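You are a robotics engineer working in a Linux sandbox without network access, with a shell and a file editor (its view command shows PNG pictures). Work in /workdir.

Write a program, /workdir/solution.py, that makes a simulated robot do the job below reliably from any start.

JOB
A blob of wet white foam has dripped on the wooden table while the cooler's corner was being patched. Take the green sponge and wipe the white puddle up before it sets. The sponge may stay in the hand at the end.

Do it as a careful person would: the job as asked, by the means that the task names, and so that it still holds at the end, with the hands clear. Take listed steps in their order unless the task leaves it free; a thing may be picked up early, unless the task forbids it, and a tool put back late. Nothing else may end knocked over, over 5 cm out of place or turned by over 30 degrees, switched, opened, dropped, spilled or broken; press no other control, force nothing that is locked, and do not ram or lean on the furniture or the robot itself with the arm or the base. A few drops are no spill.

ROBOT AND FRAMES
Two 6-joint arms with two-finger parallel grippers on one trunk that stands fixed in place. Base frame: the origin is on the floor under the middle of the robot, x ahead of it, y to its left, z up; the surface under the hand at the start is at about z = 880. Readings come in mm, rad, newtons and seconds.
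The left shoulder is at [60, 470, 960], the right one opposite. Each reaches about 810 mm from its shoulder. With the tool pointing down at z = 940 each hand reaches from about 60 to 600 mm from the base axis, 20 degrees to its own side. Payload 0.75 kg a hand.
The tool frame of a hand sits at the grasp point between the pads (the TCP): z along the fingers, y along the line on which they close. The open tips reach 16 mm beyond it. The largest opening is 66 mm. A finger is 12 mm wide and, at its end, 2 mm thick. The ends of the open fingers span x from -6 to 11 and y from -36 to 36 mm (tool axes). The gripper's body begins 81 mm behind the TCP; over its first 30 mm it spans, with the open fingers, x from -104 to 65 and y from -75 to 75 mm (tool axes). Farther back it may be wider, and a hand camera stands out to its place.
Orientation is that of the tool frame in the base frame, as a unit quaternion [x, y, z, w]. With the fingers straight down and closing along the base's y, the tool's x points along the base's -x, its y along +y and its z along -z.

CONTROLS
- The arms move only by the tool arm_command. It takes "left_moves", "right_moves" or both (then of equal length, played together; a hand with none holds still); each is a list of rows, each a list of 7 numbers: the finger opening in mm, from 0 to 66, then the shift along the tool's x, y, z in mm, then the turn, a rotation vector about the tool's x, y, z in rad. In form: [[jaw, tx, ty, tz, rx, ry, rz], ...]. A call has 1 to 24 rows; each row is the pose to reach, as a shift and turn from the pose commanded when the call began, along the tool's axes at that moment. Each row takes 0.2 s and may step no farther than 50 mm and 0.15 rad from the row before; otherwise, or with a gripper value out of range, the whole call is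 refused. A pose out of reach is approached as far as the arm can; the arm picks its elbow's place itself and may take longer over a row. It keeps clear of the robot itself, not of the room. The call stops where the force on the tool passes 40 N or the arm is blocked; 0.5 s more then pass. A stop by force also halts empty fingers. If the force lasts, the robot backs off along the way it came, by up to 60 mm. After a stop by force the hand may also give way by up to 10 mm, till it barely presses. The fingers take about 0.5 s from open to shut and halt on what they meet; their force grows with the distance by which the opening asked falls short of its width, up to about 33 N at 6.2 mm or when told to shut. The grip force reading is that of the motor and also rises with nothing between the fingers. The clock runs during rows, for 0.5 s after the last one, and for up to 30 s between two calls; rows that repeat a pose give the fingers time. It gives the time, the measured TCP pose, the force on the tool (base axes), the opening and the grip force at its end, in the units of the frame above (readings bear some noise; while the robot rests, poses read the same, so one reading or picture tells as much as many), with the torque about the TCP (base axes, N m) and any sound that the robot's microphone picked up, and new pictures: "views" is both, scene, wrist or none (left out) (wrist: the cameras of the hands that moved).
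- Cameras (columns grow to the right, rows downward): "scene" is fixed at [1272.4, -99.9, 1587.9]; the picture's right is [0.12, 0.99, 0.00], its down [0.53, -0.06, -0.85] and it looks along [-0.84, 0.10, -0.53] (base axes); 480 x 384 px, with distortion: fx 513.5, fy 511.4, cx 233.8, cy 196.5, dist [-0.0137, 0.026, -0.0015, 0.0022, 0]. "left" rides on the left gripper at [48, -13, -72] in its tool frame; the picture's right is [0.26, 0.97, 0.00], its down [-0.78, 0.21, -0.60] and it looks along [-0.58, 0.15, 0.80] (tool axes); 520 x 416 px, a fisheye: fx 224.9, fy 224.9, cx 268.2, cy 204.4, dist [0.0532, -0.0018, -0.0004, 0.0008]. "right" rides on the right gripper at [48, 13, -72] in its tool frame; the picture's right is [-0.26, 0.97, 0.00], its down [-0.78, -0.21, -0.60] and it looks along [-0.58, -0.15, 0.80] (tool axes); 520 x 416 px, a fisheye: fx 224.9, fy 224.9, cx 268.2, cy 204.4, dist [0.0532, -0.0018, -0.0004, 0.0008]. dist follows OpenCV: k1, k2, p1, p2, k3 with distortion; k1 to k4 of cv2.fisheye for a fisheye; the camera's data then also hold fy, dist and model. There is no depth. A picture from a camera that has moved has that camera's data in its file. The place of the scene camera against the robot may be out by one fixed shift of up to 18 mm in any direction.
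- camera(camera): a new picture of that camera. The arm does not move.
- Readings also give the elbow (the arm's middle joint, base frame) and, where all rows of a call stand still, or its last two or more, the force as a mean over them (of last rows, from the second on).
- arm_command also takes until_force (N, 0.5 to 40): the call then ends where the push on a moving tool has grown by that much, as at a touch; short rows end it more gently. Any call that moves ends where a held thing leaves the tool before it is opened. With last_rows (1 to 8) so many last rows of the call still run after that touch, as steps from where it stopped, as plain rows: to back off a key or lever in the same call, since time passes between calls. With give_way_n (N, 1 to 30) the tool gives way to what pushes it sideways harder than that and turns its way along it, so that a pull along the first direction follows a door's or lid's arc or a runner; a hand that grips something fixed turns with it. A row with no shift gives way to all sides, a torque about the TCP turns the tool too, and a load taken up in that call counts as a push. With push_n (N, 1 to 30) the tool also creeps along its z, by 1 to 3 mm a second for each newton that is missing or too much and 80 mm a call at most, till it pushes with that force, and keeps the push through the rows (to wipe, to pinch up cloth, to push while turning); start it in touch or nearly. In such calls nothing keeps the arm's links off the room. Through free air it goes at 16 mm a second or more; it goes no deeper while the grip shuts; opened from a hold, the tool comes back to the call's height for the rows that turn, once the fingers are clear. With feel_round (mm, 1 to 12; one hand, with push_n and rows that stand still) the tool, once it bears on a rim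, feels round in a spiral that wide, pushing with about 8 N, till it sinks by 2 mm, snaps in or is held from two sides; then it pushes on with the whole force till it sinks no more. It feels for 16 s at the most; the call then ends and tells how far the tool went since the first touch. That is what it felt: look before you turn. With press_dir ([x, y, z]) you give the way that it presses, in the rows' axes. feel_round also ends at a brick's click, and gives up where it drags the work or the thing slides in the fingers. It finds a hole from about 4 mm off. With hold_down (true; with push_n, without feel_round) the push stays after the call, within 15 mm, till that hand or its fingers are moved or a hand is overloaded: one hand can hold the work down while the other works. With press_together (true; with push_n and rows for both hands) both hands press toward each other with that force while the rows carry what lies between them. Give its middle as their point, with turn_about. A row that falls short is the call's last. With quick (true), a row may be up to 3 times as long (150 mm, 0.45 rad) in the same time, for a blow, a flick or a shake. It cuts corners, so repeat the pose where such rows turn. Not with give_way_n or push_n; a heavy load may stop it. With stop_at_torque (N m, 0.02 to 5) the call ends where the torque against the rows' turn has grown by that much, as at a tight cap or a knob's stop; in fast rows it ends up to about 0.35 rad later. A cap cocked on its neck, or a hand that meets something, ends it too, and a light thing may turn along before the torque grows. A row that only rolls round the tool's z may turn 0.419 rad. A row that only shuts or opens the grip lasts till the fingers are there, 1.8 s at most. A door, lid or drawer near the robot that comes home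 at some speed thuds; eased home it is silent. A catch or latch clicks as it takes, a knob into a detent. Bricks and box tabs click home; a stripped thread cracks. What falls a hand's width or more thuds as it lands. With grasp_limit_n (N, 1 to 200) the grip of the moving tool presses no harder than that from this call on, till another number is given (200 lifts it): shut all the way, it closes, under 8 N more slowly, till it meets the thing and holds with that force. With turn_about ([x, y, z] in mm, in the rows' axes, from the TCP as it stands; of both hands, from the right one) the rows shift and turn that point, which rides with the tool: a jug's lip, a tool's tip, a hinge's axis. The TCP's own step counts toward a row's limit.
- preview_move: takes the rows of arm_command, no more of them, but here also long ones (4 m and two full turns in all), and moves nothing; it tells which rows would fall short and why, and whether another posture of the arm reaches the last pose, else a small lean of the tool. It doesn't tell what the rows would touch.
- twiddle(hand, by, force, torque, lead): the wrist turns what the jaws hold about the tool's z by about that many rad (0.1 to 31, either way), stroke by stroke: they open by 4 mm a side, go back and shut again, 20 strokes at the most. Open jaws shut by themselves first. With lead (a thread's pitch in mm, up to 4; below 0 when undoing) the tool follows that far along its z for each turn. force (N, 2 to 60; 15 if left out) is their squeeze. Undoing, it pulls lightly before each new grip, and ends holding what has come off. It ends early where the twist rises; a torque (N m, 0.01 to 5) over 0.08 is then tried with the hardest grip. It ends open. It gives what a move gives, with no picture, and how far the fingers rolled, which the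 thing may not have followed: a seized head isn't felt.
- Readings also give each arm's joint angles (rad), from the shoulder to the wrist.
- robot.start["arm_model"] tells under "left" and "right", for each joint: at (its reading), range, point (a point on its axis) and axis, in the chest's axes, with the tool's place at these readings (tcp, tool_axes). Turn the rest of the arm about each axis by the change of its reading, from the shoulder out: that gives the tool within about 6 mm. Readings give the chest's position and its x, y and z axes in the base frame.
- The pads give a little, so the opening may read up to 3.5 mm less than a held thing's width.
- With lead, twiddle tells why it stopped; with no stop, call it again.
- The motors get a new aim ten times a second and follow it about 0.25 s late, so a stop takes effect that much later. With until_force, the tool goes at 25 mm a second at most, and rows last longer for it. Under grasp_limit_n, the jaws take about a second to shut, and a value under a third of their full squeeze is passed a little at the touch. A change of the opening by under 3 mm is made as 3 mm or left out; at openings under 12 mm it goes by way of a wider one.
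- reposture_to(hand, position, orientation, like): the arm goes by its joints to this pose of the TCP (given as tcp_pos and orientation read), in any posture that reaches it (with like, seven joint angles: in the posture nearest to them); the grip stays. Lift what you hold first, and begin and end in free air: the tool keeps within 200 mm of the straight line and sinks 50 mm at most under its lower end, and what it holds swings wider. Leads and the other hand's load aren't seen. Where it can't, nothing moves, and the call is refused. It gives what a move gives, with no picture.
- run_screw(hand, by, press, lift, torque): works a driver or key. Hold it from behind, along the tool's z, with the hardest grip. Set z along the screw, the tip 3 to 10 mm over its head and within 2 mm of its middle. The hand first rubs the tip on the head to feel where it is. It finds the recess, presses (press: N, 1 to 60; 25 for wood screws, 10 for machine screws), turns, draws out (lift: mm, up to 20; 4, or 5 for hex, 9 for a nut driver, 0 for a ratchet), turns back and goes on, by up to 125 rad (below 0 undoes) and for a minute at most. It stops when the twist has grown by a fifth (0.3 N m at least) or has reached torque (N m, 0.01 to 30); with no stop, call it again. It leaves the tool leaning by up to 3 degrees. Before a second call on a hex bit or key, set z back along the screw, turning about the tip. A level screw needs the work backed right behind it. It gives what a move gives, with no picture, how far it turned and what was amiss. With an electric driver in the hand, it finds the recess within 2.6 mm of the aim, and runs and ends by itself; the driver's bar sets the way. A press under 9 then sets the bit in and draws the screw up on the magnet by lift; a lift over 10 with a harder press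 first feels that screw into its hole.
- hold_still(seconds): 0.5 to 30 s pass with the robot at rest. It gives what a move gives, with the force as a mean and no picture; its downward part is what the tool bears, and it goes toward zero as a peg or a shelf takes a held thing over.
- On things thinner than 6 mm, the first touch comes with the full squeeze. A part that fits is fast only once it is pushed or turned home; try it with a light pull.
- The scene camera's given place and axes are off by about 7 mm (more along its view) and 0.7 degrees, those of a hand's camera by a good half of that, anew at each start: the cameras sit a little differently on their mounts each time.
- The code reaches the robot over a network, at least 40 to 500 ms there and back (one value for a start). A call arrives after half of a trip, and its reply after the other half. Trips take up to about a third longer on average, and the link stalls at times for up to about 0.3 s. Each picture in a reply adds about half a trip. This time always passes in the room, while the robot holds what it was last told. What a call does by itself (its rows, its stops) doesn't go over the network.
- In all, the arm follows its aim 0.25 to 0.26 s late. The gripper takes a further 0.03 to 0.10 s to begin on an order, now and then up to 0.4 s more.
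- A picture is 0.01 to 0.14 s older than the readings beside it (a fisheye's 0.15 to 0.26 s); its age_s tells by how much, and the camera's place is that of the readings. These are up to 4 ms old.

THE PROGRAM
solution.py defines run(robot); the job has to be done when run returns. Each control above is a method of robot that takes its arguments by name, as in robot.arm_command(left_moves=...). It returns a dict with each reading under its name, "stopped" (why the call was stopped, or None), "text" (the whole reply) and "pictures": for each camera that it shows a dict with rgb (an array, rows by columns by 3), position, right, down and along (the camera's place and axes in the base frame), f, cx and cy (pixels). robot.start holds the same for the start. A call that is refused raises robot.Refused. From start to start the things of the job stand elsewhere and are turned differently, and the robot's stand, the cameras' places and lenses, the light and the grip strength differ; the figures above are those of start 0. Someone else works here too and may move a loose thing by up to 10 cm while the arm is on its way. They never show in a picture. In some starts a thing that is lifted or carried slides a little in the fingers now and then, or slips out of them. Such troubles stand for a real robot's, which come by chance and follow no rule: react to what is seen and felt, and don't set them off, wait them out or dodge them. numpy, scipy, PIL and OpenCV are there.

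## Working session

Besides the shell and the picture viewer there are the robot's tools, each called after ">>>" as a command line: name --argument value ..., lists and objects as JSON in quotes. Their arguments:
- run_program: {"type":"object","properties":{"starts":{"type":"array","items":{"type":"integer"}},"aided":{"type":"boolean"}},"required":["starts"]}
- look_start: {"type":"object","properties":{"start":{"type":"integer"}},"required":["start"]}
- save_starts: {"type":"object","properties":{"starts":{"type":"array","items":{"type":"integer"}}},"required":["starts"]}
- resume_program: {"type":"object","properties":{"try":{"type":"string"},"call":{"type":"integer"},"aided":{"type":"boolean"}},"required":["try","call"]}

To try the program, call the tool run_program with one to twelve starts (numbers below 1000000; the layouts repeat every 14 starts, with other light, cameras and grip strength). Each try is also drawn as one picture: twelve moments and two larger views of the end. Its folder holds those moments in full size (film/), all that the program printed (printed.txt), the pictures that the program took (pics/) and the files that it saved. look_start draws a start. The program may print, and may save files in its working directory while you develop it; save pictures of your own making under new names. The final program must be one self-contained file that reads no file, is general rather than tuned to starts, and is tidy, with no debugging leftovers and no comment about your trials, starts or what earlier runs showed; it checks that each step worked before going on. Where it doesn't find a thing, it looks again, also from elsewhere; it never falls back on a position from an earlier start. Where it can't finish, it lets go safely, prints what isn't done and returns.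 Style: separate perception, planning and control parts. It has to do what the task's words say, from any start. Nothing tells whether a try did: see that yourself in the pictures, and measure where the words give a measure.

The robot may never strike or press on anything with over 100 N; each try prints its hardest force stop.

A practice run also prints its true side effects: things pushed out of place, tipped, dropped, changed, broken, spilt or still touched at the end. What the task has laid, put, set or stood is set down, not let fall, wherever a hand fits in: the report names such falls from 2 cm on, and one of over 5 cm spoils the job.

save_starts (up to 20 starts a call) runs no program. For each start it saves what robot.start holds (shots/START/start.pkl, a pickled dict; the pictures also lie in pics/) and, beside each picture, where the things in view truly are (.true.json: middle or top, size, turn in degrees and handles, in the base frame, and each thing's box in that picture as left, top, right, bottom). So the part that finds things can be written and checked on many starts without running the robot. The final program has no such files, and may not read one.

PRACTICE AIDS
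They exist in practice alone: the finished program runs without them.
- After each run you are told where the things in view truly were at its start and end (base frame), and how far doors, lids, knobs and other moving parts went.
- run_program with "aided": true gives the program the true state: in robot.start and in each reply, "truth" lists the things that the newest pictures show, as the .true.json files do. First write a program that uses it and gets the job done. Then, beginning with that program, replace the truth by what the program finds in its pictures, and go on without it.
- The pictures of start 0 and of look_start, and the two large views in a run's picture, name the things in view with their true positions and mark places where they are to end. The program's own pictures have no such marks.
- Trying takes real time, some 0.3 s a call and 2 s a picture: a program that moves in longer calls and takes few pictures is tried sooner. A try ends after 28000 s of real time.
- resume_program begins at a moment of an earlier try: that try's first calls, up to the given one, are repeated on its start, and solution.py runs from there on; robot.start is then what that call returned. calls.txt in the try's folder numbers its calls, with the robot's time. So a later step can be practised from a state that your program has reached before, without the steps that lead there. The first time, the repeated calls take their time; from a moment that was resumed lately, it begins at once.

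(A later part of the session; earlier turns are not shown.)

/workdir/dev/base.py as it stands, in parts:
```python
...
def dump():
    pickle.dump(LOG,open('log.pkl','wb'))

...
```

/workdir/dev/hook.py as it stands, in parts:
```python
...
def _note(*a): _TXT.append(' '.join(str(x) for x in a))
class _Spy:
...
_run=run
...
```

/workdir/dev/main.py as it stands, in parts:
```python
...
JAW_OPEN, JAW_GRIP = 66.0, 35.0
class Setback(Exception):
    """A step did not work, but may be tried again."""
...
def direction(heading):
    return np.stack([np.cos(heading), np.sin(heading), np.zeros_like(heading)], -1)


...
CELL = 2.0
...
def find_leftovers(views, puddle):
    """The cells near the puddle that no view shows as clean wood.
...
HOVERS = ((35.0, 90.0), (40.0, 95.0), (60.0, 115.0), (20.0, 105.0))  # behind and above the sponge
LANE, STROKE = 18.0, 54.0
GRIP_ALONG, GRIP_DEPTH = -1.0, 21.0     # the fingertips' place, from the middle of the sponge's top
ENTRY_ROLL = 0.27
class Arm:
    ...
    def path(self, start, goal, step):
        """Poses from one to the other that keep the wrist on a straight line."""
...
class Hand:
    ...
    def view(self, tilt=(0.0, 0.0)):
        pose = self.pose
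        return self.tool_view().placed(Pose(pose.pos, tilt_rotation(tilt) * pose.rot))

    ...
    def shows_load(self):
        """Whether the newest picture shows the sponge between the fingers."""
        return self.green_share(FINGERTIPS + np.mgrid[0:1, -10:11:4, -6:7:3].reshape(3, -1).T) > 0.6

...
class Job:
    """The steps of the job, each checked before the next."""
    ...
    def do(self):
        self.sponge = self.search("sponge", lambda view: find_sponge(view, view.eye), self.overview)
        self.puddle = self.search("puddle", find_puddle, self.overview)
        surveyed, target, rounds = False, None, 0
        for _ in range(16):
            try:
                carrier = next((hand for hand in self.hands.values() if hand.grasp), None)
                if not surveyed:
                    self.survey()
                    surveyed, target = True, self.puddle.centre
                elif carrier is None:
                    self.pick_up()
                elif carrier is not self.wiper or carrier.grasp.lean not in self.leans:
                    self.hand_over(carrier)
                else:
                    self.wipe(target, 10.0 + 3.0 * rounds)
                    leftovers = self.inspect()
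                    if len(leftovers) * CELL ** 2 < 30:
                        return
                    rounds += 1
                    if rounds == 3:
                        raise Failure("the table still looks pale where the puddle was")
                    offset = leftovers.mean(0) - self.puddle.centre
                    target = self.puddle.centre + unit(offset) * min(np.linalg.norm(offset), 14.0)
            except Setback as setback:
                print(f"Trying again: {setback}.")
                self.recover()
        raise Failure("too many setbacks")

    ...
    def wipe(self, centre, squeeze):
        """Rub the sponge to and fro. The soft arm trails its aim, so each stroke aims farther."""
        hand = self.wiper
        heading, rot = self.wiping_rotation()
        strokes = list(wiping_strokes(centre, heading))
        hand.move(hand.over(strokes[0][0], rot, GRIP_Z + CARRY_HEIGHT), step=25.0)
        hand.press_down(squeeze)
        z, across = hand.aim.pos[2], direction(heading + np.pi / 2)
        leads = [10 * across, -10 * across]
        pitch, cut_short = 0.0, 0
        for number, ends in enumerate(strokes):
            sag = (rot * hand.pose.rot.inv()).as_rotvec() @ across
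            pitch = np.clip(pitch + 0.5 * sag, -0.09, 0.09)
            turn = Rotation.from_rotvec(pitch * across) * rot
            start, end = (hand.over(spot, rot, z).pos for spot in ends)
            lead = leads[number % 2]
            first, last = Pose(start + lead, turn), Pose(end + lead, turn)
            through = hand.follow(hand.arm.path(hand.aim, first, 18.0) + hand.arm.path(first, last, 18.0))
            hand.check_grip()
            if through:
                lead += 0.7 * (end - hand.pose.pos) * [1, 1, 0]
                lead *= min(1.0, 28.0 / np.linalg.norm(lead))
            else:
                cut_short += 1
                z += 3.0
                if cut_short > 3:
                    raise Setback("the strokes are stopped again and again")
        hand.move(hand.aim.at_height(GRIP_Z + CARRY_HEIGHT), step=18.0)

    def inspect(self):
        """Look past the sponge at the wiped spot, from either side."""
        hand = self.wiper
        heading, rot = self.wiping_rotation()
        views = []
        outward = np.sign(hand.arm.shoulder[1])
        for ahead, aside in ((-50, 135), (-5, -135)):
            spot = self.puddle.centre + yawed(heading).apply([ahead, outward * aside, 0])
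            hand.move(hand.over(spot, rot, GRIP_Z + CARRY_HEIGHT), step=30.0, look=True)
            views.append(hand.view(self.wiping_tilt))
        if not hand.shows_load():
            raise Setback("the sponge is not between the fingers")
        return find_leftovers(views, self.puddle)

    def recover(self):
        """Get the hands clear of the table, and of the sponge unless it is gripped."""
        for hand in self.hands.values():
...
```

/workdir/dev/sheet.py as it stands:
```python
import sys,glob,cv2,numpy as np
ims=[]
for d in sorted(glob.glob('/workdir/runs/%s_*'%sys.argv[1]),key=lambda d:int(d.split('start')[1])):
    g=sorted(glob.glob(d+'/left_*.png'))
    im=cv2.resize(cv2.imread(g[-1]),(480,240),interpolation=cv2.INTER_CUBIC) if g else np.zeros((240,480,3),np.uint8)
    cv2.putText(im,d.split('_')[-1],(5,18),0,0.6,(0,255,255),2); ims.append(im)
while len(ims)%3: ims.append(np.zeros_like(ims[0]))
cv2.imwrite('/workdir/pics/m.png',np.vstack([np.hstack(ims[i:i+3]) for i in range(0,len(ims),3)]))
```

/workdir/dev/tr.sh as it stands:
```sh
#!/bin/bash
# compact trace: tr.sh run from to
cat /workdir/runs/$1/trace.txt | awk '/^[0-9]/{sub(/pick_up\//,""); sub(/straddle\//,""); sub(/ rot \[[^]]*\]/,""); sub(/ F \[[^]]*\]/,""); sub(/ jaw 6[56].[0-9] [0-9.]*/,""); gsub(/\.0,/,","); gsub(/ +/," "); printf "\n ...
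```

>>> run_program --starts '[28,29,30,31,32,33,34,35,36,37,38,39]' --aided true

```text
start 28: the program ran to its end; ended at 116 s after 59 calls; force stops 0; side effects: none; picture: runs/025_start28/film.png
truly, at the start (base frame, mm): sponge middle [389.0, -62.0, 896.0]; sanding block middle [700.0, -150.0, 895.0], turned -80.0 degrees
truly, at the end (base frame, mm): sponge middle [526.0, -3.0, 956.0]; crumb of old foam middle [725.0, 90.0, 883.0], turned 30.0 degrees; sanding block middle [700.0, -150.0, 895.0], turned -80.0 degrees; bench brush middle [808.0, 85.0, 903.0], turned -86.0 degrees; hanging loop middle [784.0, 237.0, 883.0]; clear zip bag middle [878.0, -245.0, 882.0]
truly, parts that move: cooler latch turns from 0 (shut) to 90 (open) degrees: -0 at the start, -0 to -0 on the way, -0 at the end; cooler lid turns from 0 (shut) to 100 (open) degrees: -0 at the start, -0 to -0 on the way, -0 at the end
The puddle is wiped up; the sponge is still in the hand.
calls 59 t 115.5

start 29: the program ran to its end; ended at 124 s after 65 calls; force stops 0; side effects: none; picture: runs/025_start29/film.png
truly, at the start (base frame, mm): sponge middle [381.0, -150.0, 896.0]
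truly, at the end (base frame, mm): sponge middle [515.0, -49.0, 958.0]; crumb of old foam middle [725.0, 40.0, 883.0], turned 30.0 degrees; sanding block middle [700.0, -200.0, 895.0], turned -80.0 degrees; bench brush middle [808.0, 35.0, 903.0], turned -86.0 degrees; hanging loop middle [784.0, 187.0, 883.0]; plastic spreader middle [914.0, -138.0, 884.0], turned 28.0 degrees
truly, parts that move: cooler latch turns from 0 (shut) to 90 (open) degrees: -0 at the start, -0 to -0 on the way, -0 at the end; drain end carrying handle turns from 0 (shut) to 168 (open) degrees: -0 at the start, -0 to -0 on the way, -0 at the end; cooler lid turns from 0 (shut) to 100 (open) degrees: -0 at the start, -0 to -0 on the way, -0 at the end
The puddle is wiped up; the sponge is still in the hand.
calls 65 t 124.2

start 30: the program ran to its end; ended at 136 s after 68 calls; force stops 0; side effects: none; picture: runs/025_start30/film.png
truly, at the start (base frame, mm): sponge middle [441.0, -196.0, 896.0]; sanding block middle [650.0, -200.0, 895.0], turned -80.0 degrees; cotton rag middle [661.0, -450.0, 881.0], its own corners [[590.0, -350.0, 881.0], [577.0, -537.0, 882.0], [727.0, -542.0, 888.0], [737.0, -360.0, 883.0]], 95% lying open
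truly, at the end (base frame, mm): sponge middle [463.0, -40.0, 962.0]; crumb of old foam middle [675.0, 40.0, 883.0], turned 30.0 degrees; sanding block middle [650.0, -200.0, 895.0], turned -80.0 degrees; bench brush middle [758.0, 35.0, 903.0], turned -86.0 degrees; hanging loop middle [734.0, 187.0, 883.0]; cotton rag middle [661.0, -450.0, 881.0], its own corners [[590.0, -350.0, 881.0], [577.0, -537.0, 882.0], [727.0, -542.0, 888.0], [737.0, -360.0, 883.0]], 95% lying open
truly, parts that move: cooler latch turns from 0 (shut) to 90 (open) degrees: -0 at the start, -0 to -0 on the way, -0 at the end; drain end carrying handle turns from 0 (shut) to 168 (open) degrees: -0 at the start, -0 to -0 on the way, -0 at the end; cooler lid turns from 0 (shut) to 100 (open) degrees: -0 at the start, -0 to -0 on the way, -0 at the end
The puddle is wiped up; the sponge is still in the hand.
calls 68 t 136.2

start 31: the program ran to its end; ended at 114 s after 56 calls; force stops 0; side effects: none; picture: runs/025_start31/film.png
truly, at the start (base frame, mm): sponge middle [331.0, -98.0, 896.0]; sanding block middle [650.0, -250.0, 895.0], turned -80.0 degrees
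truly, at the end (base frame, mm): sponge middle [455.0, -90.0, 950.0]; crumb of old foam middle [675.0, -10.0, 883.0], turned 30.0 degrees; sanding block middle [650.0, -250.0, 895.0], turned -80.0 degrees; bench brush middle [758.0, -15.0, 903.0], turned -86.0 degrees; hanging loop middle [734.0, 137.0, 883.0]; cotton rag middle [661.0, -500.0, 881.0], its own corners [[590.0, -400.0, 881.0], [577.0, -587.0, 882.0], [727.0, -592.0, 888.0], [737.0, -410.0, 883.0]], 95% lying open
truly, parts that move: cooler latch turns from 0 (shut) to 90 (open) degrees: -0 at the start, -0 to -0 on the way, -0 at the end; cooler lid turns from 0 (shut) to 100 (open) degrees: -0 at the start, -0 to -0 on the way, -0 at the end
The puddle is wiped up; the sponge is still in the hand.
calls 56 t 114.0

start 32: the program ran to its end; ended at 75 s after 39 calls; force stops 0; side effects: none; picture: runs/025_start32/film.png
truly, at the start (base frame, mm): sponge middle [401.0, 6.0, 896.0]; cooler latch middle [704.0, 362.0, 944.0], turned to -0.0 degrees (shut 0.0, open 90.0); crumb of old foam middle [675.0, 40.0, 883.0], turned 30.0 degrees; hanging loop middle [734.0, 187.0, 883.0]
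truly, at the end (base frame, mm): sponge middle [460.0, -50.0, 960.0]; crumb of old foam middle [675.0, 40.0, 883.0], turned 30.0 degrees; sanding block middle [650.0, -200.0, 895.0], turned -80.0 degrees; bench brush middle [758.0, 35.0, 903.0], turned -86.0 degrees; hanging loop middle [734.0, 187.0, 883.0]; cotton rag middle [661.0, -450.0, 881.0], its own corners [[590.0, -350.0, 881.0], [577.0, -537.0, 882.0], [727.0, -542.0, 888.0], [737.0, -360.0, 883.0]], 95% lying open
truly, parts that move: cooler latch turns from 0 (shut) to 90 (open) degrees: -0 at the start, -0 to -0 on the way, -0 at the end; drain end carrying handle turns from 0 (shut) to 168 (open) degrees: -0 at the start, -0 to -0 on the way, -0 at the end; cooler lid turns from 0 (shut) to 100 (open) degrees: -0 at the start, -0 to -0 on the way, -0 at the end
The puddle is wiped up; the sponge is still in the hand.
calls 38 t 75.0

start 33: the program ran to its end; ended at 123 s after 66 calls; force stops 0; side effects: none; picture: runs/025_start33/film.png
truly, at the start (base frame, mm): sponge middle [546.0, -133.0, 896.0]
truly, at the end (base frame, mm): sponge middle [470.0, -46.0, 952.0]; crumb of old foam middle [675.0, 40.0, 883.0], turned 30.0 degrees; sanding block middle [650.0, -200.0, 895.0], turned -80.0 degrees; bench brush middle [758.0, 35.0, 903.0], turned -86.0 degrees; hanging loop middle [734.0, 187.0, 883.0]; cotton rag middle [661.0, -450.0, 881.0], its own corners [[590.0, -350.0, 881.0], [577.0, -537.0, 882.0], [727.0, -542.0, 888.0], [737.0, -360.0, 883.0]], 95% lying open; plastic spreader middle [864.0, -138.0, 884.0], turned 28.0 degrees
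truly, parts that move: cooler latch turns from 0 (shut) to 90 (open) degrees: -0 at the start, -0 to -0 on the way, -0 at the end; drain end carrying handle turns from 0 (shut) to 168 (open) degrees: -0 at the start, -0 to -0 on the way, -0 at the end; cooler lid turns from 0 (shut) to 100 (open) degrees: -0 at the start, -0 to -0 on the way, -0 at the end
The puddle is wiped up; the sponge is still in the hand.
calls 66 t 122.9

start 34: the program ran to its end; ended at 84 s after 38 calls; force stops 1, the hardest at 40 N; side effects: none; picture: runs/025_start34/film.png
truly, at the start (base frame, mm): sponge middle [438.0, -246.0, 896.0]; sanding block middle [650.0, -250.0, 895.0], turned -80.0 degrees
truly, at the end (base frame, mm): sponge middle [455.0, 87.0, 964.0]; crumb of old foam middle [675.0, -10.0, 883.0], turned 30.0 degrees; hanging loop middle [734.0, 137.0, 883.0]; cooler latch middle [705.0, 312.0, 944.0], turned to -0.0 degrees (shut 0.0, open 90.0); bench brush middle [758.0, -15.0, 903.0], turned -86.0 degrees; sanding block middle [650.0, -250.0, 895.0], turned -80.0 degrees
truly, parts that move: cooler latch turns from 0 (shut) to 90 (open) degrees: -0 at the start, -0 to -0 on the way, -0 at the end; drain end carrying handle turns from 0 (shut) to 168 (open) degrees: -0 at the start, -0 to -0 on the way, -0 at the end
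The puddle is wiped up; the sponge is still in the hand.
calls 38 t 83.9

start 35: the program ran to its end; ended at 90 s after 35 calls; force stops 1, the hardest at 40 N; side effects: none; picture: runs/025_start35/film.png
truly, at the start (base frame, mm): sponge middle [300.0, -11.0, 896.0]; sanding block middle [600.0, -150.0, 895.0], turned -80.0 degrees; crumb of old foam middle [625.0, 90.0, 883.0], turned 30.0 degrees; hanging loop middle [684.0, 237.0, 883.0]; cooler latch middle [655.0, 412.0, 944.0], turned to -0.0 degrees (shut 0.0, open 90.0)
truly, at the end (base frame, mm): sponge middle [420.0, 10.0, 954.0]; crumb of old foam middle [625.0, 90.0, 883.0], turned 30.0 degrees; sanding block middle [600.0, -150.0, 895.0], turned -80.0 degrees; bench brush middle [708.0, 85.0, 903.0], turned -86.0 degrees; hanging loop middle [684.0, 237.0, 883.0]; cotton rag middle [611.0, -400.0, 881.0], its own corners [[540.0, -300.0, 881.0], [527.0, -487.0, 882.0], [677.0, -492.0, 888.0], [687.0, -310.0, 883.0]], 95% lying open; plastic spreader middle [814.0, -88.0, 884.0], turned 28.0 degrees
truly, parts that move: cooler latch turns from 0 (shut) to 90 (open) degrees: -0 at the start, -0 to -0 on the way, -0 at the end; drain end carrying handle turns from 0 (shut) to 168 (open) degrees: -0 at the start, -0 to -0 on the way, -0 at the end; cooler lid turns from 0 (shut) to 100 (open) degrees: -0 at the start, -0 to -0 on the way, -0 at the end
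The puddle is wiped up; the sponge is still in the hand.
calls 35 t 89.7

start 36: the program ran to its end; ended at 77 s after 36 calls; force stops 0; side effects: none; picture: runs/025_start36/film.png
truly, at the start (base frame, mm): sponge middle [369.0, -49.0, 896.0]; cooler latch middle [704.0, 312.0, 944.0], turned to -0.0 degrees (shut 0.0, open 90.0); hanging loop middle [734.0, 137.0, 883.0]
truly, at the end (base frame, mm): sponge middle [453.0, 88.0, 961.0]; crumb of old foam middle [675.0, -10.0, 883.0], turned 30.0 degrees; hanging loop middle [734.0, 137.0, 883.0]; cooler latch middle [704.0, 312.0, 944.0], turned to -0.0 degrees (shut 0.0, open 90.0); bench brush middle [758.0, -15.0, 903.0], turned -86.0 degrees
truly, parts that move: cooler latch turns from 0 (shut) to 90 (open) degrees: -0 at the start, -0 to -0 on the way, -0 at the end; drain end carrying handle turns from 0 (shut) to 168 (open) degrees: -0 at the start, -0 to -0 on the way, -0 at the end
The puddle is wiped up; the sponge is still in the hand.
calls 36 t 76.8

start 37: the program ran to its end; ended at 96 s after 51 calls; force stops 1, the hardest at 40 N; side effects: none; picture: runs/025_start37/film.png
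truly, at the start (base frame, mm): sponge middle [365.0, -42.0, 896.0]; sanding block middle [650.0, -200.0, 895.0], turned -80.0 degrees
truly, at the end (base frame, mm): sponge middle [451.0, -52.0, 966.0]; crumb of old foam middle [675.0, 40.0, 883.0], turned 30.0 degrees; sanding block middle [650.0, -200.0, 895.0], turned -80.0 degrees; bench brush middle [758.0, 35.0, 903.0], turned -86.0 degrees; hanging loop middle [734.0, 187.0, 883.0]; cotton rag middle [661.0, -450.0, 881.0], its own corners [[590.0, -350.0, 881.0], [577.0, -537.0, 882.0], [727.0, -542.0, 888.0], [737.0, -360.0, 883.0]], 95% lying open
truly, parts that move: cooler latch turns from 0 (shut) to 90 (open) degrees: -0 at the start, -0 to -0 on the way, -0 at the end; drain end carrying handle turns from 0 (shut) to 168 (open) degrees: -0 at the start, -0 to -0 on the way, -0 at the end; cooler lid turns from 0 (shut) to 100 (open) degrees: -0 at the start, -0 to -0 on the way, -0 at the end
The puddle is wiped up; the sponge is still in the hand.
calls 50 t 96.2

start 38: the program ran to its end; ended at 69 s after 34 calls; force stops 0; side effects: none; picture: runs/025_start38/film.png
truly, at the start (base frame, mm): sponge middle [486.0, -186.0, 896.0]; sanding block middle [600.0, -250.0, 895.0], turned -80.0 degrees; cotton rag middle [611.0, -500.0, 881.0], its own corners [[540.0, -400.0, 881.0], [527.0, -587.0, 882.0], [677.0, -592.0, 888.0], [687.0, -410.0, 883.0]], 95% lying open
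truly, at the end (base frame, mm): sponge middle [401.0, 95.0, 954.0]; crumb of old foam middle [625.0, -10.0, 883.0], turned 30.0 degrees; hanging loop middle [684.0, 137.0, 883.0]; cooler latch middle [654.0, 312.0, 944.0], turned to -0.0 degrees (shut 0.0, open 90.0); bench brush middle [708.0, -15.0, 903.0], turned -86.0 degrees; sanding block middle [600.0, -250.0, 895.0], turned -80.0 degrees
truly, parts that move: cooler latch turns from 0 (shut) to 90 (open) degrees: -0 at the start, -0 to -0 on the way, -0 at the end; drain end carrying handle turns from 0 (shut) to 168 (open) degrees: -0 at the start, -0 to -0 on the way, -0 at the end
The puddle is wiped up; the sponge is still in the hand.
calls 34 t 68.5

start 39: the program ran to its end; ended at 114 s after 65 calls; force stops 0; side effects: none; picture: runs/025_start39/film.png
truly, at the start (base frame, mm): sponge middle [534.0, -96.0, 896.0]
truly, at the end (base frame, mm): sponge middle [461.0, -48.0, 958.0]; crumb of old foam middle [675.0, 40.0, 883.0], turned 30.0 degrees; sanding block middle [650.0, -200.0, 895.0], turned -80.0 degrees; bench brush middle [758.0, 35.0, 903.0], turned -86.0 degrees; hanging loop middle [734.0, 187.0, 883.0]; cotton rag middle [661.0, -450.0, 881.0], its own corners [[590.0, -350.0, 881.0], [577.0, -537.0, 882.0], [727.0, -542.0, 888.0], [737.0, -360.0, 883.0]], 95% lying open; plastic spreader middle [864.0, -138.0, 884.0], turned 28.0 degrees
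truly, parts that move: cooler latch turns from 0 (shut) to 90 (open) degrees: -0 at the start, -0 to -0 on the way, -0 at the end; drain end carrying handle turns from 0 (shut) to 168 (open) degrees: -0 at the start, -0 to -0 on the way, -0 at the end; cooler lid turns from 0 (shut) to 100 (open) degrees: -0 at the start, -0 to -0 on the way, -0 at the end
The puddle is wiped up; the sponge is still in the hand.
calls 65 t 113.5
```

```bash
cd /workdir; python dev/summ.py 025; grep -h "clear " runs/025_*/trace.txt | sort | uniq -c; for r in 34 35 37; do echo $r; grep -B3 -A2 "STOP.*force\|STOP.*40 N\|STOP.*push" runs/025_start$r/trace.txt | sed 's/ \+/ /g' | cut -c1-210; done; python dev/sheet.py 025
```

```text
025_start28 t116 lr puddle ['603.8 103.5'] left ['0'] drift [16.  3.] moved 6 hooks 0 stops 3 gf 7.2-10.3 |  
025_start29 t124 lr puddle ['601.3 51.8'] left ['0'] drift [4. 0. 4.] moved 5 hooks 1 stops 2 gf 8.7-10.8 |  
025_start30 t136 lr puddle ['551.2 45.3'] left ['0'] drift [7. 8.] moved 7 hooks 0 stops 12 gf 6.3-13.8 |  
025_start31 t114 lr puddle ['548.1 -4.9'] left ['0'] drift [ 4. 10.] moved 8 hooks 0 stops 1 gf 7.6-10.6 |  
025_start32 t75 l puddle ['550.8 49.6'] left ['0'] drift [3.] moved 7 hooks 0 stops 3 gf 7.6-10.8 |  
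025_start33 t123 lr puddle ['554.8 41.6'] left ['20'] drift [ 5.  1. 10.] moved 4 hooks 1 stops 3 gf 6.7-10.0 |  
025_start34 t84 r puddle ['550.2 1.6'] left ['0'] drift [7.] moved 12 hooks 0 stops 4 gf 7.6-10.8 |  
025_start35 t90 l puddle ['502. 92.9'] left ['4'] drift [11.] moved 12 hooks 0 stops 2 gf 5.0-10.3 |  
025_start36 t77 r puddle ['549.3 -2.5'] left ['0'] drift [5.] moved 9 hooks 0 stops 1 gf 8.2-10.9 |  
025_start37 t96 l puddle ['549.5 52.7'] left ['0'] drift [3.] moved 6 hooks 0 stops 15 gf 5.8-14.8 |  
025_start38 t68 r puddle ['507.1 7.4'] left ['0'] drift [11.] moved 10 hooks 0 stops 1 gf 6.2-10.0 |  
025_start39 t114 lr puddle ['551.3 53.4'] left ['0'] drift [4. 1. 3.] moved 8 hooks 1 stops 2 gf 8.6-10.8 |  
      3      clear False False
      6      clear True True
34
27 55.0 r wipe aim [600.4 -37.6 873.3] err [-10.9 16.9 22.7] rot [ 2. -0.9 1.1] F [-26.9 -14.1 5.3] jaw 36.4 8.9 T [594.0, -20.0, 896.0] 914.0
28 57.6 r wipe aim [489.1 23.6 873.3] err [ 22. -15.4 24.5] rot [ 1.6 -2.1 -1.6] F [ -7.6 -17.5 4.7] jaw 36.4 8.1 T [517.0, 8.0, 896.0] 914.0
29 60.2 r wipe aim [577.5 -66.9 873.3] err [-10.5 17.9 22.8] rot [ 2.2 -1.1 1.2] F [-21.4 -8.7 5.4] jaw 36.6 8.2 T [572.0, -49.0, 896.0] 914.0
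30 62.0 r wipe aim [491.6 46.3 873.3] err [ 82.7 -85.1 23.9] rot [ 1.5 -1.6 -0.7] F [10.6 8.9 3.6] jaw 37.0 9.3 STOP stopped in row 5 (right hand): the force on the tool passed its limit T [579.0, -39.0, 896.0]
31 65.3 r wipe aim [596.6 -62.1 876.3] err [-7.7 9.3 20. ] rot [ 1.4 -0.9 0.5] F [-24.3 -12.4 3.2] jaw 37.2 9.6 T [594.0, -52.0, 896.0] 914.0
32 68.0 r wipe aim [510.1 53. 876.3] err [ 16.2 -13.1 21.8] rot [ 0.8 -1.8 -1.3] F [-15.3 -28.1 3.7] jaw 36.8 9.1 T [532.0, 40.0, 896.0] 913.0
35
23 55.8 l wipe aim [466.6 39. 881.9] err [19. 12. 21.] rot [-1.1 -2. 1.4] F [-3.3 16.6 10.5] jaw 36.8 6.8 T [493.0, 56.0, 896.0] 914.0
24 59.3 l wipe aim [525.2 164.3 881.9] err [ -3.8 -14.3 19.2] rot [-2.4 -1.4 -0.3] F [-12.9 1.7 9.6] jaw 37.8 9.2 T [526.0, 150.0, 896.0] 913.0
25 62.1 l wipe aim [437.7 63.2 881.9] err [21.5 13.6 20.9] rot [-1.2 -2.3 1.6] F [ 0.7 18. 15.6] jaw 36.5 5.0 T [466.0, 82.0, 896.0] 914.0
26 63.8 l wipe aim [540. 155.6 881.9] err [-75.7 -86.2 20.6] rot [-1.1 -1.1 -0.6] F [ 4.8 -3.6 1.5] jaw 37.1 8.3 STOP stopped in row 4 (left hand): the force on the tool passed its limit a T [470.0, 73.0, 896.0
27 67.7 l wipe aim [443.9 44.5 884.9] err [12.9 9.6 18.1] rot [-0.6 -2. 0.8] F [1.1 9.1 9.9] jaw 37.1 6.5 T [464.0, 59.0, 896.0] 913.0
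28 70.5 l wipe aim [548.5 137.8 884.9] err [ -9.3 -15. 16.5] rot [-1.5 -0.9 -0.9] F [-16.7 5.7 3.8] jaw 37.1 10.0 T [543.0, 123.0, 896.0] 913.0
37
39 71.2 l wipe aim [592.2 121.6 870.2] err [-10. -22.3 26. ] rot [-2.3 -1.2 -1.5] F [-24.9 7.7 10. ] jaw 36.0 7.9 T [585.0, 97.0, 896.0] 913.0
40 74.6 l wipe aim [489.4 1.3 870.2] err [44.3 39.7 26.3] rot [-0.9 -3.2 0.7] F [ 0.3 -1.1 1.9] jaw 29.6 14.8 STOP stopped in row 8 (left hand): the held thing left the tool; the comman T [537.0, 40.0, 896.0] 9
41 76.6 l wipe aim [489.4 1.3 870.2] err [20.5 13.9 26.2] rot [-1.1 -2.7 1.3] F [ 2.2 12.6 11.6] jaw 36.7 11.0 T [514.0, 14.0, 896.0] 913.0
42 78.1 l wipe aim [599.6 102.8 870.2] err [-81.1 -89.5 26.4] rot [-2.1 -1.3 -0.4] F [10.1 -9.7 2.5] jaw 35.7 8.5 STOP stopped in row 5 (left hand): the force on the tool passed its limit a T [521.0, 12.0, 896.
43 79.0 l wipe aim [508.7 -4. 873.2] err [ 9.9 17.9 24.4] rot [-2.3 -0.7 -0.6] F [-9.5 10.9 -0.9] jaw 36.0 9.1 STOP stopped in row 1 (left hand): the held thing left the tool; the comman T [522.0, 12.0, 896.0] 
44 81.9 l wipe aim [508.7 -4. 873.2] err [17.6 12.9 23.1] rot [-0.8 -2.6 1.1] F [-9.9 21.7 7.3] jaw 36.4 10.8 T [530.0, 8.0, 896.0] 913.0
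```

View /workdir/pics/m.png

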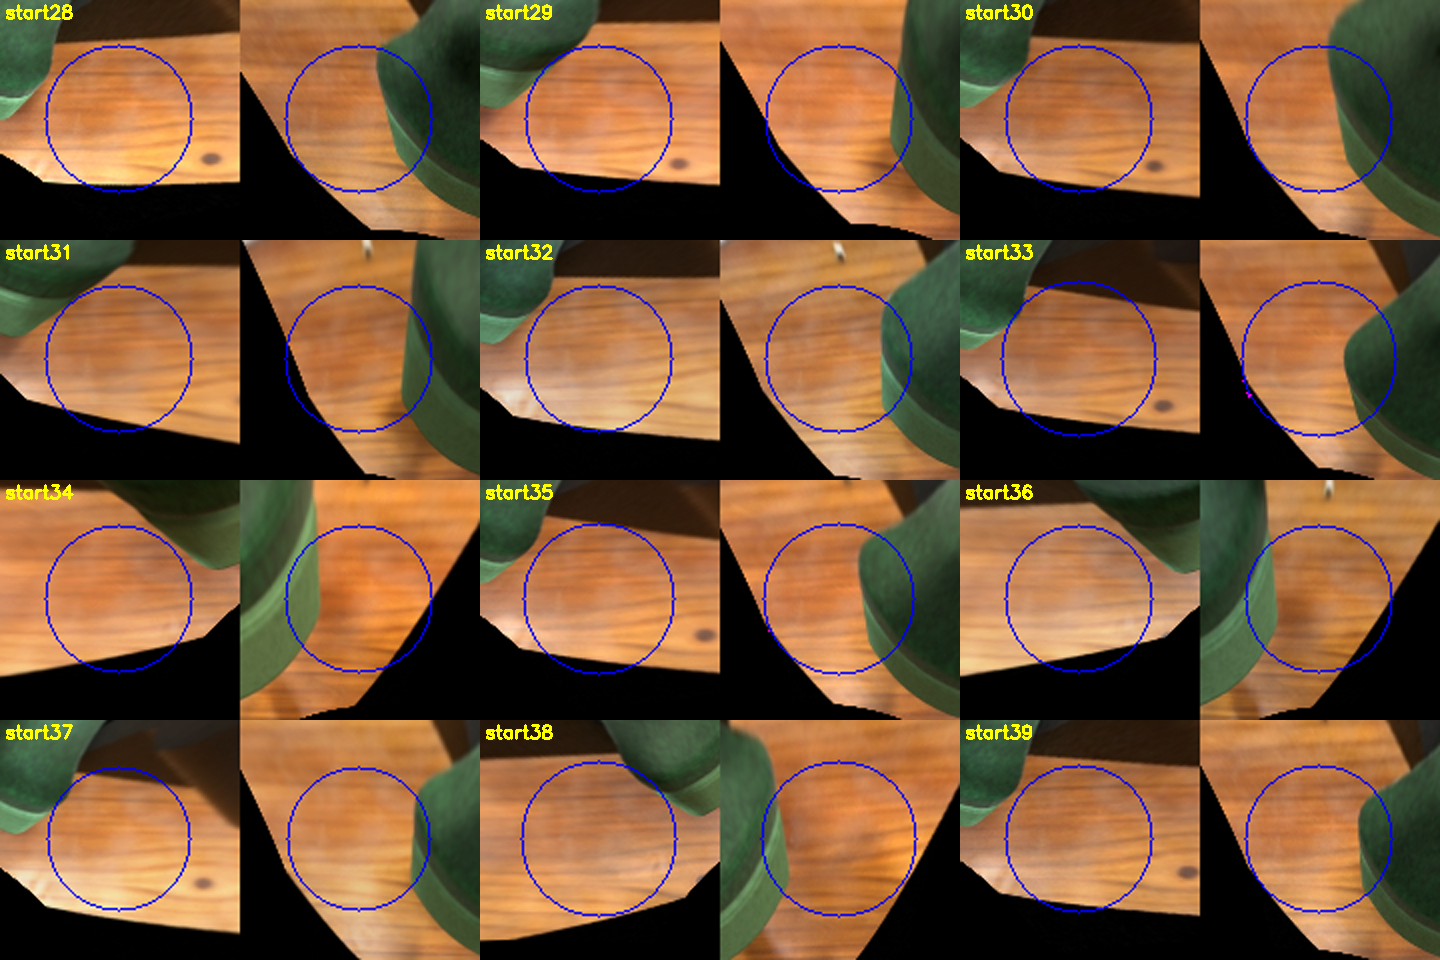

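```bash
cd /workdir; for r in 28 29 33 39; do echo $r; W=220 dev/tr.sh 025_start$r 13 34 | grep -E "pick_up|hand_over|withdraw|press" | grep -v set_jaw | sed 's/hand_over\/put_down\///' | cut -c1-170 | head -11; done
```

```text
28
14 29.6 r pick_up aim [390.2 -63.6 963.8] err [ -0.9 -1. -15.9] jaw 36.2 7.2 T [388, -56, 936.0] 955.0
15 32.9 r hand_over aim [417.7 -24.3 962. ] err [-1.2 -0.6 4.6] jaw 36.2 7.5 T [414, -13, 958.0] 977.0
16 34.2 r press_down aim [417.7 -24.3 918. ] err [0.9 0.5 9.6] jaw 36.2 7.4 T [416, -12, 919.0] 938.0
17 35.3 r press_down aim [417.7 -24.3 900.4] err [1.6 1.3 9.8] jaw 36.2 7.3 T [417, -11, 902.0] 921.0
18 36.2 r press_down aim [417.7 -24.3 893.4] err [ 1.9 2. 11.3] jaw 36.2 7.8 T [417, -11, 897.0] 915.0
19 37.0 r press_down aim [417.7 -24.3 886.4] err [ 2.2 2.3 14.6] jaw 36.5 8.7 T [418, -11, 896.0] 912.0
22 41.8 r withdraw aim [417.7 -24.3 940. ] err [ -0.8 -1.9 -20.4] T [415, -12, 896.0] 912.0
23 43.1 r withdraw aim [417.7 -24.3 966.4] err [ 0. -0.6 -20.1] T [415, -11, 896.0] 912.0
24 44.1 r withdraw aim [417.7 -24.3 966.4] err [ 0.4 -0.3 -18. ] T [415, -11, 896.0] 912.0 sp '87.5', ([4.6, 0. ]), '0.15')  A [-3.9 0.7 26.2] tw 2.6 ro 1.5 clear True Tr
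25 45.4 r withdraw/rise aim [417.7 -24.3 994. ] err [ 0.3 0.1 -19.3] T [415, -11, 896.0] 912.0
29
15 29.9 r pick_up aim [ 376.1 -145.5 965.4] err [ -1.3 -2.2 -13.2] jaw 33.8 8.6 T [376, -147, 939.0] 957.0
16 33.3 r hand_over aim [417.8 -74.1 962. ] err [-1.9 -0.6 2.4] jaw 33.8 8.4 T [415, -72, 951.0] 969.0
17 34.6 r press_down aim [417.8 -74.1 918. ] err [0.7 1.2 8.5] jaw 33.8 9.1 T [418, -70, 914.0] 932.0
18 35.7 r press_down aim [417.8 -74.1 901.5] err [1.6 1.9 9.3] jaw 33.8 8.8 T [419, -70, 898.0] 916.0
19 36.6 r press_down aim [417.8 -74.1 894.5] err [ 1.6 2.8 12.3] jaw 34.0 9.2 T [419, -69, 897.0] 913.0
22 41.4 r withdraw aim [417.8 -74.1 933.9] err [ -2. -1.2 -15.7] T [415, -71, 898.0] 915.0
23 42.7 r withdraw aim [417.8 -74.1 961.7] err [ -1.5 -1.1 -19.6] T [418, -68, 903.0] 926.0
24 43.8 r withdraw aim [417.8 -74.1 961.7] err [ -1.6 -1. -18.7] T [419, -68, 904.0] 927.0 sponge None  clear False False
25 45.8 r withdraw aim [417.8 -74.1 900.8] err [1.7 1.2 8.6] T [418, -68, 896.0] 912.0
29 52.8 r withdraw aim [417.8 -74.1 938.3] err [ -1. -1.1 -14.1] T [415, -70, 909.0] 937.0
30 54.1 r withdraw aim [417.8 -74.1 960.1] err [ -0.5 -1. -19. ] T [417, -75, 896.0] 912.0
33
15 29.7 r pick_up aim [ 544.6 -127. 963.4] err [ 0.6 -1.4 -16.7] jaw 34.3 8.3 T [546, -126, 935.0] 953.0
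16 33.1 r hand_over aim [378.4 -21.8 962. ] err [ 2.8 -0.3 -12.9] jaw 34.3 8.2 T [380, -19, 937.0] 956.0
17 34.4 r press_down aim [378.4 -21.8 918. ] err [ 1.4 -1.1 5.3] jaw 34.3 8.4 T [379, -19, 911.0] 929.0
18 35.5 r press_down aim [378.4 -21.8 904.7] err [2.1 0.4 9.9] jaw 34.3 8.7 T [379, -18, 902.0] 920.0
21 40.4 r withdraw aim [378.4 -21.8 936.5] err [ -1. -1.4 -10.4] T [377, -19, 897.0] 913.0
22 41.4 r withdraw aim [378.4 -21.8 956.4] err [ -1.2 -1.5 -18. ] T [379, -18, 902.0] 923.0
23 42.3 r withdraw aim [378.4 -21.8 964. ] err [ -1. -1.4 -18.7] T [382, -17, 905.0] 930.0
24 43.4 r withdraw aim [378.4 -21.8 964. ] err [ -1. -1.4 -18. ] T [382, -17, 905.0] 931.0 sponge None  clear False False
25 45.3 r withdraw aim [378.4 -21.8 904. ] err [ 0.9 -0.2 9.9] T [379, -15, 896.0] 912.0
30 52.5 r withdraw aim [378.4 -21.8 937.2] err [ -1.3 -1.7 -10.4] T [377, -16, 897.0] 913.0
31 53.6 r withdraw aim [378.4 -21.8 956.4] err [ -0.7 -0.9 -16.1] T [377, -16, 896.0] 912.0
39
15 29.1 r pick_up aim [ 544.7 -101.5 965.6] err [ -1.6 1. -13.8] jaw 34.4 8.8 T [542, -91, 938.0] 956.0
16 31.2 r hand_over aim [403.2 -25.3 962. ] err [ -0.3 -0.6 -11.1] jaw 34.4 8.6 T [401, -16, 936.0] 955.0
17 32.3 r press_down aim [403.2 -25.3 918. ] err [ 0.7 0.9 10.4] jaw 34.4 8.9 T [402, -15, 914.0] 932.0
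18 33.3 r press_down aim [403.2 -25.3 899.6] err [ 0.9 1.6 11.3] jaw 34.6 8.3 T [402, -15, 897.0] 915.0
19 34.0 r press_down aim [403.2 -25.3 892.6] err [ 1.1 2.4 15. ] jaw 34.7 9.1 T [403, -15, 896.0] 913.0
22 38.7 r withdraw aim [403.2 -25.3 930.8] err [ -1.9 -1.2 -13.4] T [399, -15, 898.0] 915.0
23 39.9 r withdraw aim [403.2 -25.3 959.4] err [ -0.7 -0.5 -17.2] T [400, -16, 907.0] 925.0
24 40.8 r withdraw aim [403.2 -25.3 959.4] err [ -0.4 -0.4 -16.1] T [400, -15, 910.0] 927.0 sp '100.5', ([-1.5, -1.5]), '0.20')  A [-2.2 0.6 0.3] tw -0.6 ro 1.8 clear Fal
25 42.5 r withdraw aim [403.2 -25.3 901.6] err [ 2. 1.6 10.1] T [403, -12, 896.0] 912.0
29 48.5 r withdraw aim [403.2 -25.3 936.2] err [ -0.7 -2.2 -17.6] T [400, -13, 902.0] 924.0
30 49.7 r withdraw aim [403.2 -25.3 963.6] err [ 0.4 -1.2 -17.6] T [402, -17, 896.0] 912.0
```

```bash
cd /workdir; python - <<'EOF'
p='dev/main.py'; s=open(p).read()
def rep(a,b):
    global s
    assert s.count(a)==1,(a,s.count(a)); s=s.replace(a,b)
rep('''        """Look past the sponge at the wiped spot, from either side."""
''','''        """Look past the sponge at the wiped spot; gives where foam is left, or None."""
''')
rep('''        for ahead, aside in ((-50, 135), (-5, -135)):
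''','''        for ahead, aside in INSPECTION_SPOTS:
''')
rep('''            views.append(hand.view(self.wiping_tilt))
        if not hand.shows_load():
            raise Setback("the sponge is not between the fingers")
        return find_leftovers(views, self.puddle)
''','''            views.append(hand.view(self.wiping_tilt))
            if len(views) > 1:
                leftovers = find_leftovers(views, self.puddle)
                if len(leftovers) * CELL ** 2 < SPECK_AREA:
                    return None
        return leftovers.mean(0)
''')
rep('''                    leftovers = self.inspect()
                    if len(leftovers) * CELL ** 2 < 30:
                        return
''','''                    leftover = self.inspect()
                    if leftover is None:
                        return
''')
rep("offset = leftovers.mean(0) - self.puddle.centre","offset = leftover - self.puddle.centre")
rep("LANE, STROKE = 18.0, 54.0\n","INSPECTION_SPOTS = ((-50, 135), (-5, -135), (-35, -105), (-15, 120))  # ahead of and beside the puddle\nSPECK_AREA = 30.0\nLANE, STROKE = 18.0, 54.0\n")
rep("hand.arm.path(hand.aim, first, 18.0) + hand.arm.path(first, last, 18.0)","hand.arm.path(hand.aim, first, 14.0) + hand.arm.path(first, last, 14.0)")
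open(p,'w').write(s)
EOF
cat > dev/x4.py <<'EOF'


# ---- fault injection (development only): open the jaws once while carrying
import zlib as _z
class _Dropper:
    def __init__(s,robot,mode): s._r=robot; s.mode=mode; s.done=False; s.n=0
    def __getattr__(s,k): return getattr(s._r,k)
    def arm_command(s,**kw):
        f=[x.function for x in _ins.stack(0)]; key=[k for k in kw if k.endswith('_moves')][0]; rows=kw[key]
        at=None
        if not s.done and rows[0][0]==JAW_GRIP and 'set_jaw' not in f and 'press_down' not in f and 'check_grip' not in f:
            carry='wipe' in f and 'move' in f
            if s.mode==0 and carry: at=len(rows)//2
            if s.mode==1 and carry: at=len(rows)-1
            if s.mode==2 and 'pick_up' in f: at=len(rows)-2
            if s.mode==3 and (carry or 'hand_over' in f): at=len(rows)//2
            if s.mode==4 and 'wipe' in f and 'move' not in f:
                s.n+=1
                if s.n==1: at=len(rows)*2//3
            if s.mode==5 and 'inspect' in f: at=len(rows)//2
        if at is not None:
            s.done=True
            hold=[[66.0]+rows[at][1:]]*4
            rest=rows[at:]; 
            kw[key]=(rows[:at]+hold+[[66.0]+r[1:] for r in rest]+[rows[-1]]*4)
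            while len(kw[key])>24: kw[key].pop(at)
            _note('     DROP',s.mode)
        return s._r.arm_command(**kw)
_job_init=Job.survey
def _sv(self):
    _job_init(self)
    if not getattr(self,'_m',0):
        self._m=1; a=_RNG.uniform(0,6.28); self.sponge.centre=self.sponge.centre+100*direction(np.array(a)); self.sponge.yaw+=_RNG.uniform(-.5,.5)
Job.survey=_sv
def run(robot):
    global _RNG
    _RNG=np.random.default_rng(_z.crc32(str(robot.start['pictures']['scene']['position']).encode())); mode=int(_RNG.integers(6)); print('mode',mode)
    try: _run(_Spy(_Dropper(robot,mode)))
    except Exception: _note(_tb.format_exc()); raise
    finally:
        _pk.dump(_LOG,open('log.pkl','wb')); open('trace.txt','w').write('\n'.join(_TXT)+'\n')
EOF
cat dev/main.py dev/hook.py dev/x4.py > solution.py; python -c "import solution"
```

```text
(no output)
```

>>> run_program --starts '[42,44,45,46,47,48,49,53]' --aided true

```text
start 42: the program ran to its end; ended at 200 s after 101 calls; force stops 0; side effects: none; picture: runs/026_start42/film.png
truly, at the start (base frame, mm): sponge middle [389.0, -62.0, 896.0]
truly, at the end (base frame, mm): sponge middle [525.0, -7.0, 957.0]; crumb of old foam middle [725.0, 90.0, 883.0], turned 30.0 degrees; sanding block middle [700.0, -150.0, 895.0], turned -80.0 degrees; bench brush middle [808.0, 85.0, 903.0], turned -86.0 degrees; hanging loop middle [784.0, 237.0, 883.0]; clear zip bag middle [878.0, -245.0, 882.0]; cotton rag middle [711.0, -400.0, 881.0], its own corners [[640.0, -300.0, 881.0], [627.0, -487.0, 882.0], [777.0, -492.0, 888.0], [787.0, -310.0, 883.0]], 95% lying open
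truly, parts that move: cooler latch turns from 0 (shut) to 90 (open) degrees: -0 at the start, -0 to -0 on the way, -0 at the end; drain end carrying handle turns from 0 (shut) to 168 (open) degrees: -0 at the start, -0 to -0 on the way, -0 at the end; cooler lid turns from 0 (shut) to 100 (open) degrees: -0 at the start, -0 to -0 on the way, -0 at the end
mode 5
Trying again: the sponge has left the fingers.
The puddle is wiped up; the sponge is still in the hand.

start 44: the program ran to its end; ended at 223 s after 98 calls; force stops 0; side effects: none; picture: runs/026_start44/film.png
truly, at the start (base frame, mm): sponge middle [441.0, -196.0, 896.0]; sanding block middle [650.0, -200.0, 895.0], turned -80.0 degrees
truly, at the end (base frame, mm): sponge middle [459.0, -43.0, 957.0]; crumb of old foam middle [675.0, 40.0, 883.0], turned 30.0 degrees; sanding block middle [650.0, -200.0, 895.0], turned -80.0 degrees; bench brush middle [758.0, 35.0, 903.0], turned -86.0 degrees; hanging loop middle [734.0, 187.0, 883.0]; cotton rag middle [661.0, -450.0, 881.0], its own corners [[590.0, -350.0, 881.0], [577.0, -537.0, 882.0], [727.0, -542.0, 888.0], [737.0, -360.0, 883.0]], 95% lying open
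truly, parts that move: cooler latch turns from 0 (shut) to 90 (open) degrees: -0 at the start, -0 to -0 on the way, -0 at the end; drain end carrying handle turns from 0 (shut) to 168 (open) degrees: -0 at the start, -0 to -0 on the way, -0 at the end; cooler lid turns from 0 (shut) to 100 (open) degrees: -0 at the start, -0 to -0 on the way, -0 at the end
mode 5
Trying again: the sponge has left the fingers.
The puddle is wiped up; the sponge is still in the hand.

start 45: the program ran to its end; ended at 124 s after 60 calls; force stops 0; side effects: none; picture: runs/026_start45/film.png
truly, at the start (base frame, mm): sponge middle [331.0, -98.0, 896.0]; sanding block middle [650.0, -250.0, 895.0], turned -80.0 degrees
truly, at the end (base frame, mm): sponge middle [459.0, -92.0, 965.0]; crumb of old foam middle [675.0, -10.0, 883.0], turned 30.0 degrees; sanding block middle [650.0, -250.0, 895.0], turned -80.0 degrees; bench brush middle [758.0, -15.0, 903.0], turned -86.0 degrees; hanging loop middle [734.0, 137.0, 883.0]; cotton rag middle [661.0, -500.0, 881.0], its own corners [[590.0, -400.0, 881.0], [577.0, -587.0, 882.0], [727.0, -592.0, 888.0], [737.0, -410.0, 883.0]], 95% lying open
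truly, parts that move: cooler latch turns from 0 (shut) to 90 (open) degrees: -0 at the start, -0 to -0 on the way, -0 at the end; drain end carrying handle turns from 0 (shut) to 168 (open) degrees: -0 at the start, -0 to -0 on the way, -0 at the end; cooler lid turns from 0 (shut) to 100 (open) degrees: -0 at the start, -0 to -0 on the way, -0 at the end
mode 4
The puddle is wiped up; the sponge is still in the hand.

start 46: the program ran to its end; ended at 158 s after 81 calls; force stops 0; side effects: none; picture: runs/026_start46/film.png
truly, at the start (base frame, mm): sponge middle [401.0, 6.0, 896.0]; sanding block middle [650.0, -200.0, 895.0], turned -80.0 degrees
truly, at the end (base frame, mm): sponge middle [457.0, -50.0, 953.0]; crumb of old foam middle [675.0, 40.0, 883.0], turned 30.0 degrees; sanding block middle [650.0, -200.0, 895.0], turned -80.0 degrees; bench brush middle [758.0, 35.0, 903.0], turned -86.0 degrees; hanging loop middle [734.0, 187.0, 883.0]; cotton rag middle [661.0, -450.0, 881.0], its own corners [[590.0, -350.0, 881.0], [577.0, -537.0, 882.0], [727.0, -542.0, 888.0], [737.0, -360.0, 883.0]], 95% lying open
truly, parts that move: cooler latch turns from 0 (shut) to 90 (open) degrees: -0 at the start, -0 to -0 on the way, -0 at the end; drain end carrying handle turns from 0 (shut) to 168 (open) degrees: -0 at the start, -0 to -0 on the way, -0 at the end; cooler lid turns from 0 (shut) to 100 (open) degrees: -0 at the start, -0 to -0 on the way, -0 at the end
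mode 1
Trying again: the sponge has left the fingers.
Trying again: the sponge has moved or tilted.
Trying again: the sponge has moved or tilted.
The puddle is wiped up; the sponge is still in the hand.

start 47: the program ran to its end; ended at 139 s after 67 calls; force stops 0; side effects: none; picture: runs/026_start47/film.png
truly, at the start (base frame, mm): sponge middle [546.0, -133.0, 896.0]
truly, at the end (base frame, mm): sponge middle [463.0, -6.0, 936.0]; sanding block middle [650.0, -200.0, 895.0], turned -80.0 degrees; bench brush middle [758.0, 35.0, 903.0], turned -86.0 degrees; hanging loop middle [734.0, 187.0, 883.0]; cotton rag middle [661.0, -450.0, 881.0], its own corners [[590.0, -350.0, 881.0], [577.0, -537.0, 882.0], [727.0, -542.0, 888.0], [737.0, -360.0, 883.0]], 95% lying open; plastic spreader middle [864.0, -138.0, 884.0], turned 28.0 degrees
truly, parts that move: cooler latch turns from 0 (shut) to 90 (open) degrees: -0 at the start, -0 to -0 on the way, -0 at the end; drain end carrying handle turns from 0 (shut) to 168 (open) degrees: -0 at the start, -0 to -0 on the way, -0 at the end; cooler lid turns from 0 (shut) to 100 (open) degrees: -0 at the start, -0 to -0 on the way, -0 at the end
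mode 4
The puddle is wiped up; the sponge is still in the hand.

start 48: the program ran to its end; ended at 122 s after 54 calls; force stops 0; side effects: none; picture: runs/026_start48/film.png
truly, at the start (base frame, mm): sponge middle [438.0, -246.0, 896.0]; sanding block middle [650.0, -250.0, 895.0], turned -80.0 degrees; crumb of old foam middle [675.0, -10.0, 883.0], turned 30.0 degrees
truly, at the end (base frame, mm): sponge middle [457.0, 89.0, 958.0]; crumb of old foam middle [675.0, -10.0, 883.0], turned 30.0 degrees; hanging loop middle [734.0, 137.0, 883.0]; cooler latch middle [705.0, 312.0, 944.0], turned to -0.0 degrees (shut 0.0, open 90.0); bench brush middle [758.0, -15.0, 903.0], turned -86.0 degrees; sanding block middle [650.0, -250.0, 895.0], turned -80.0 degrees
truly, parts that move: cooler latch turns from 0 (shut) to 90 (open) degrees: -0 at the start, -0 to -0 on the way, -0 at the end; drain end carrying handle turns from 0 (shut) to 168 (open) degrees: -0 at the start, -0 to -0 on the way, -0 at the end
mode 2
Trying again: the sponge has left the fingers.
The puddle is wiped up; the sponge is still in the hand.

start 49: the program ran to its end; ended at 117 s after 53 calls; force stops 0; side effects: none; picture: runs/026_start49/film.png
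truly, at the start (base frame, mm): sponge middle [300.0, -11.0, 896.0]; sanding block middle [600.0, -150.0, 895.0], turned -80.0 degrees
truly, at the end (base frame, mm): sponge middle [409.0, 40.0, 935.0]; sanding block middle [600.0, -150.0, 895.0], turned -80.0 degrees; bench brush middle [708.0, 85.0, 903.0], turned -86.0 degrees; hanging loop middle [684.0, 237.0, 883.0]; cotton rag middle [611.0, -400.0, 881.0], its own corners [[540.0, -300.0, 881.0], [527.0, -487.0, 882.0], [677.0, -492.0, 888.0], [687.0, -310.0, 883.0]], 95% lying open; plastic spreader middle [814.0, -88.0, 884.0], turned 28.0 degrees
truly, parts that move: cooler latch turns from 0 (shut) to 90 (open) degrees: -0 at the start, -0 to -0 on the way, -0 at the end; drain end carrying handle turns from 0 (shut) to 168 (open) degrees: -0 at the start, -0 to -0 on the way, -0 at the end; cooler lid turns from 0 (shut) to 100 (open) degrees: -0 at the start, -0 to -0 on the way, -0 at the end
mode 1
Trying again: the sponge has left the fingers.
The puddle is wiped up; the sponge is still in the hand.

start 53: the program ran to its end; ended at 188 s after 95 calls; force stops 0; side effects: none; picture: runs/026_start53/film.png
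truly, at the start (base frame, mm): sponge middle [534.0, -96.0, 896.0]; sanding block middle [650.0, -200.0, 895.0], turned -80.0 degrees; crumb of old foam middle [675.0, 40.0, 883.0], turned 30.0 degrees; hanging loop middle [734.0, 187.0, 883.0]
truly, at the end (base frame, mm): sponge middle [460.0, -47.0, 959.0]; crumb of old foam middle [675.0, 40.0, 883.0], turned 30.0 degrees; sanding block middle [650.0, -200.0, 895.0], turned -80.0 degrees; bench brush middle [758.0, 35.0, 903.0], turned -86.0 degrees; hanging loop middle [734.0, 187.0, 883.0]; cotton rag middle [661.0, -450.0, 881.0], its own corners [[590.0, -350.0, 881.0], [577.0, -537.0, 882.0], [727.0, -542.0, 888.0], [737.0, -360.0, 883.0]], 95% lying open; plastic spreader middle [864.0, -138.0, 884.0], turned 28.0 degrees
truly, parts that move: cooler latch turns from 0 (shut) to 90 (open) degrees: -0 at the start, -0 to -0 on the way, -0 at the end; drain end carrying handle turns from 0 (shut) to 168 (open) degrees: -0 at the start, -0 to -0 on the way, -0 at the end; cooler lid turns from 0 (shut) to 100 (open) degrees: -0 at the start, -0 to -0 on the way, -0 at the end
mode 5
Trying again: the sponge has left the fingers.
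The puddle is wiped up; the sponge is still in the hand.
```

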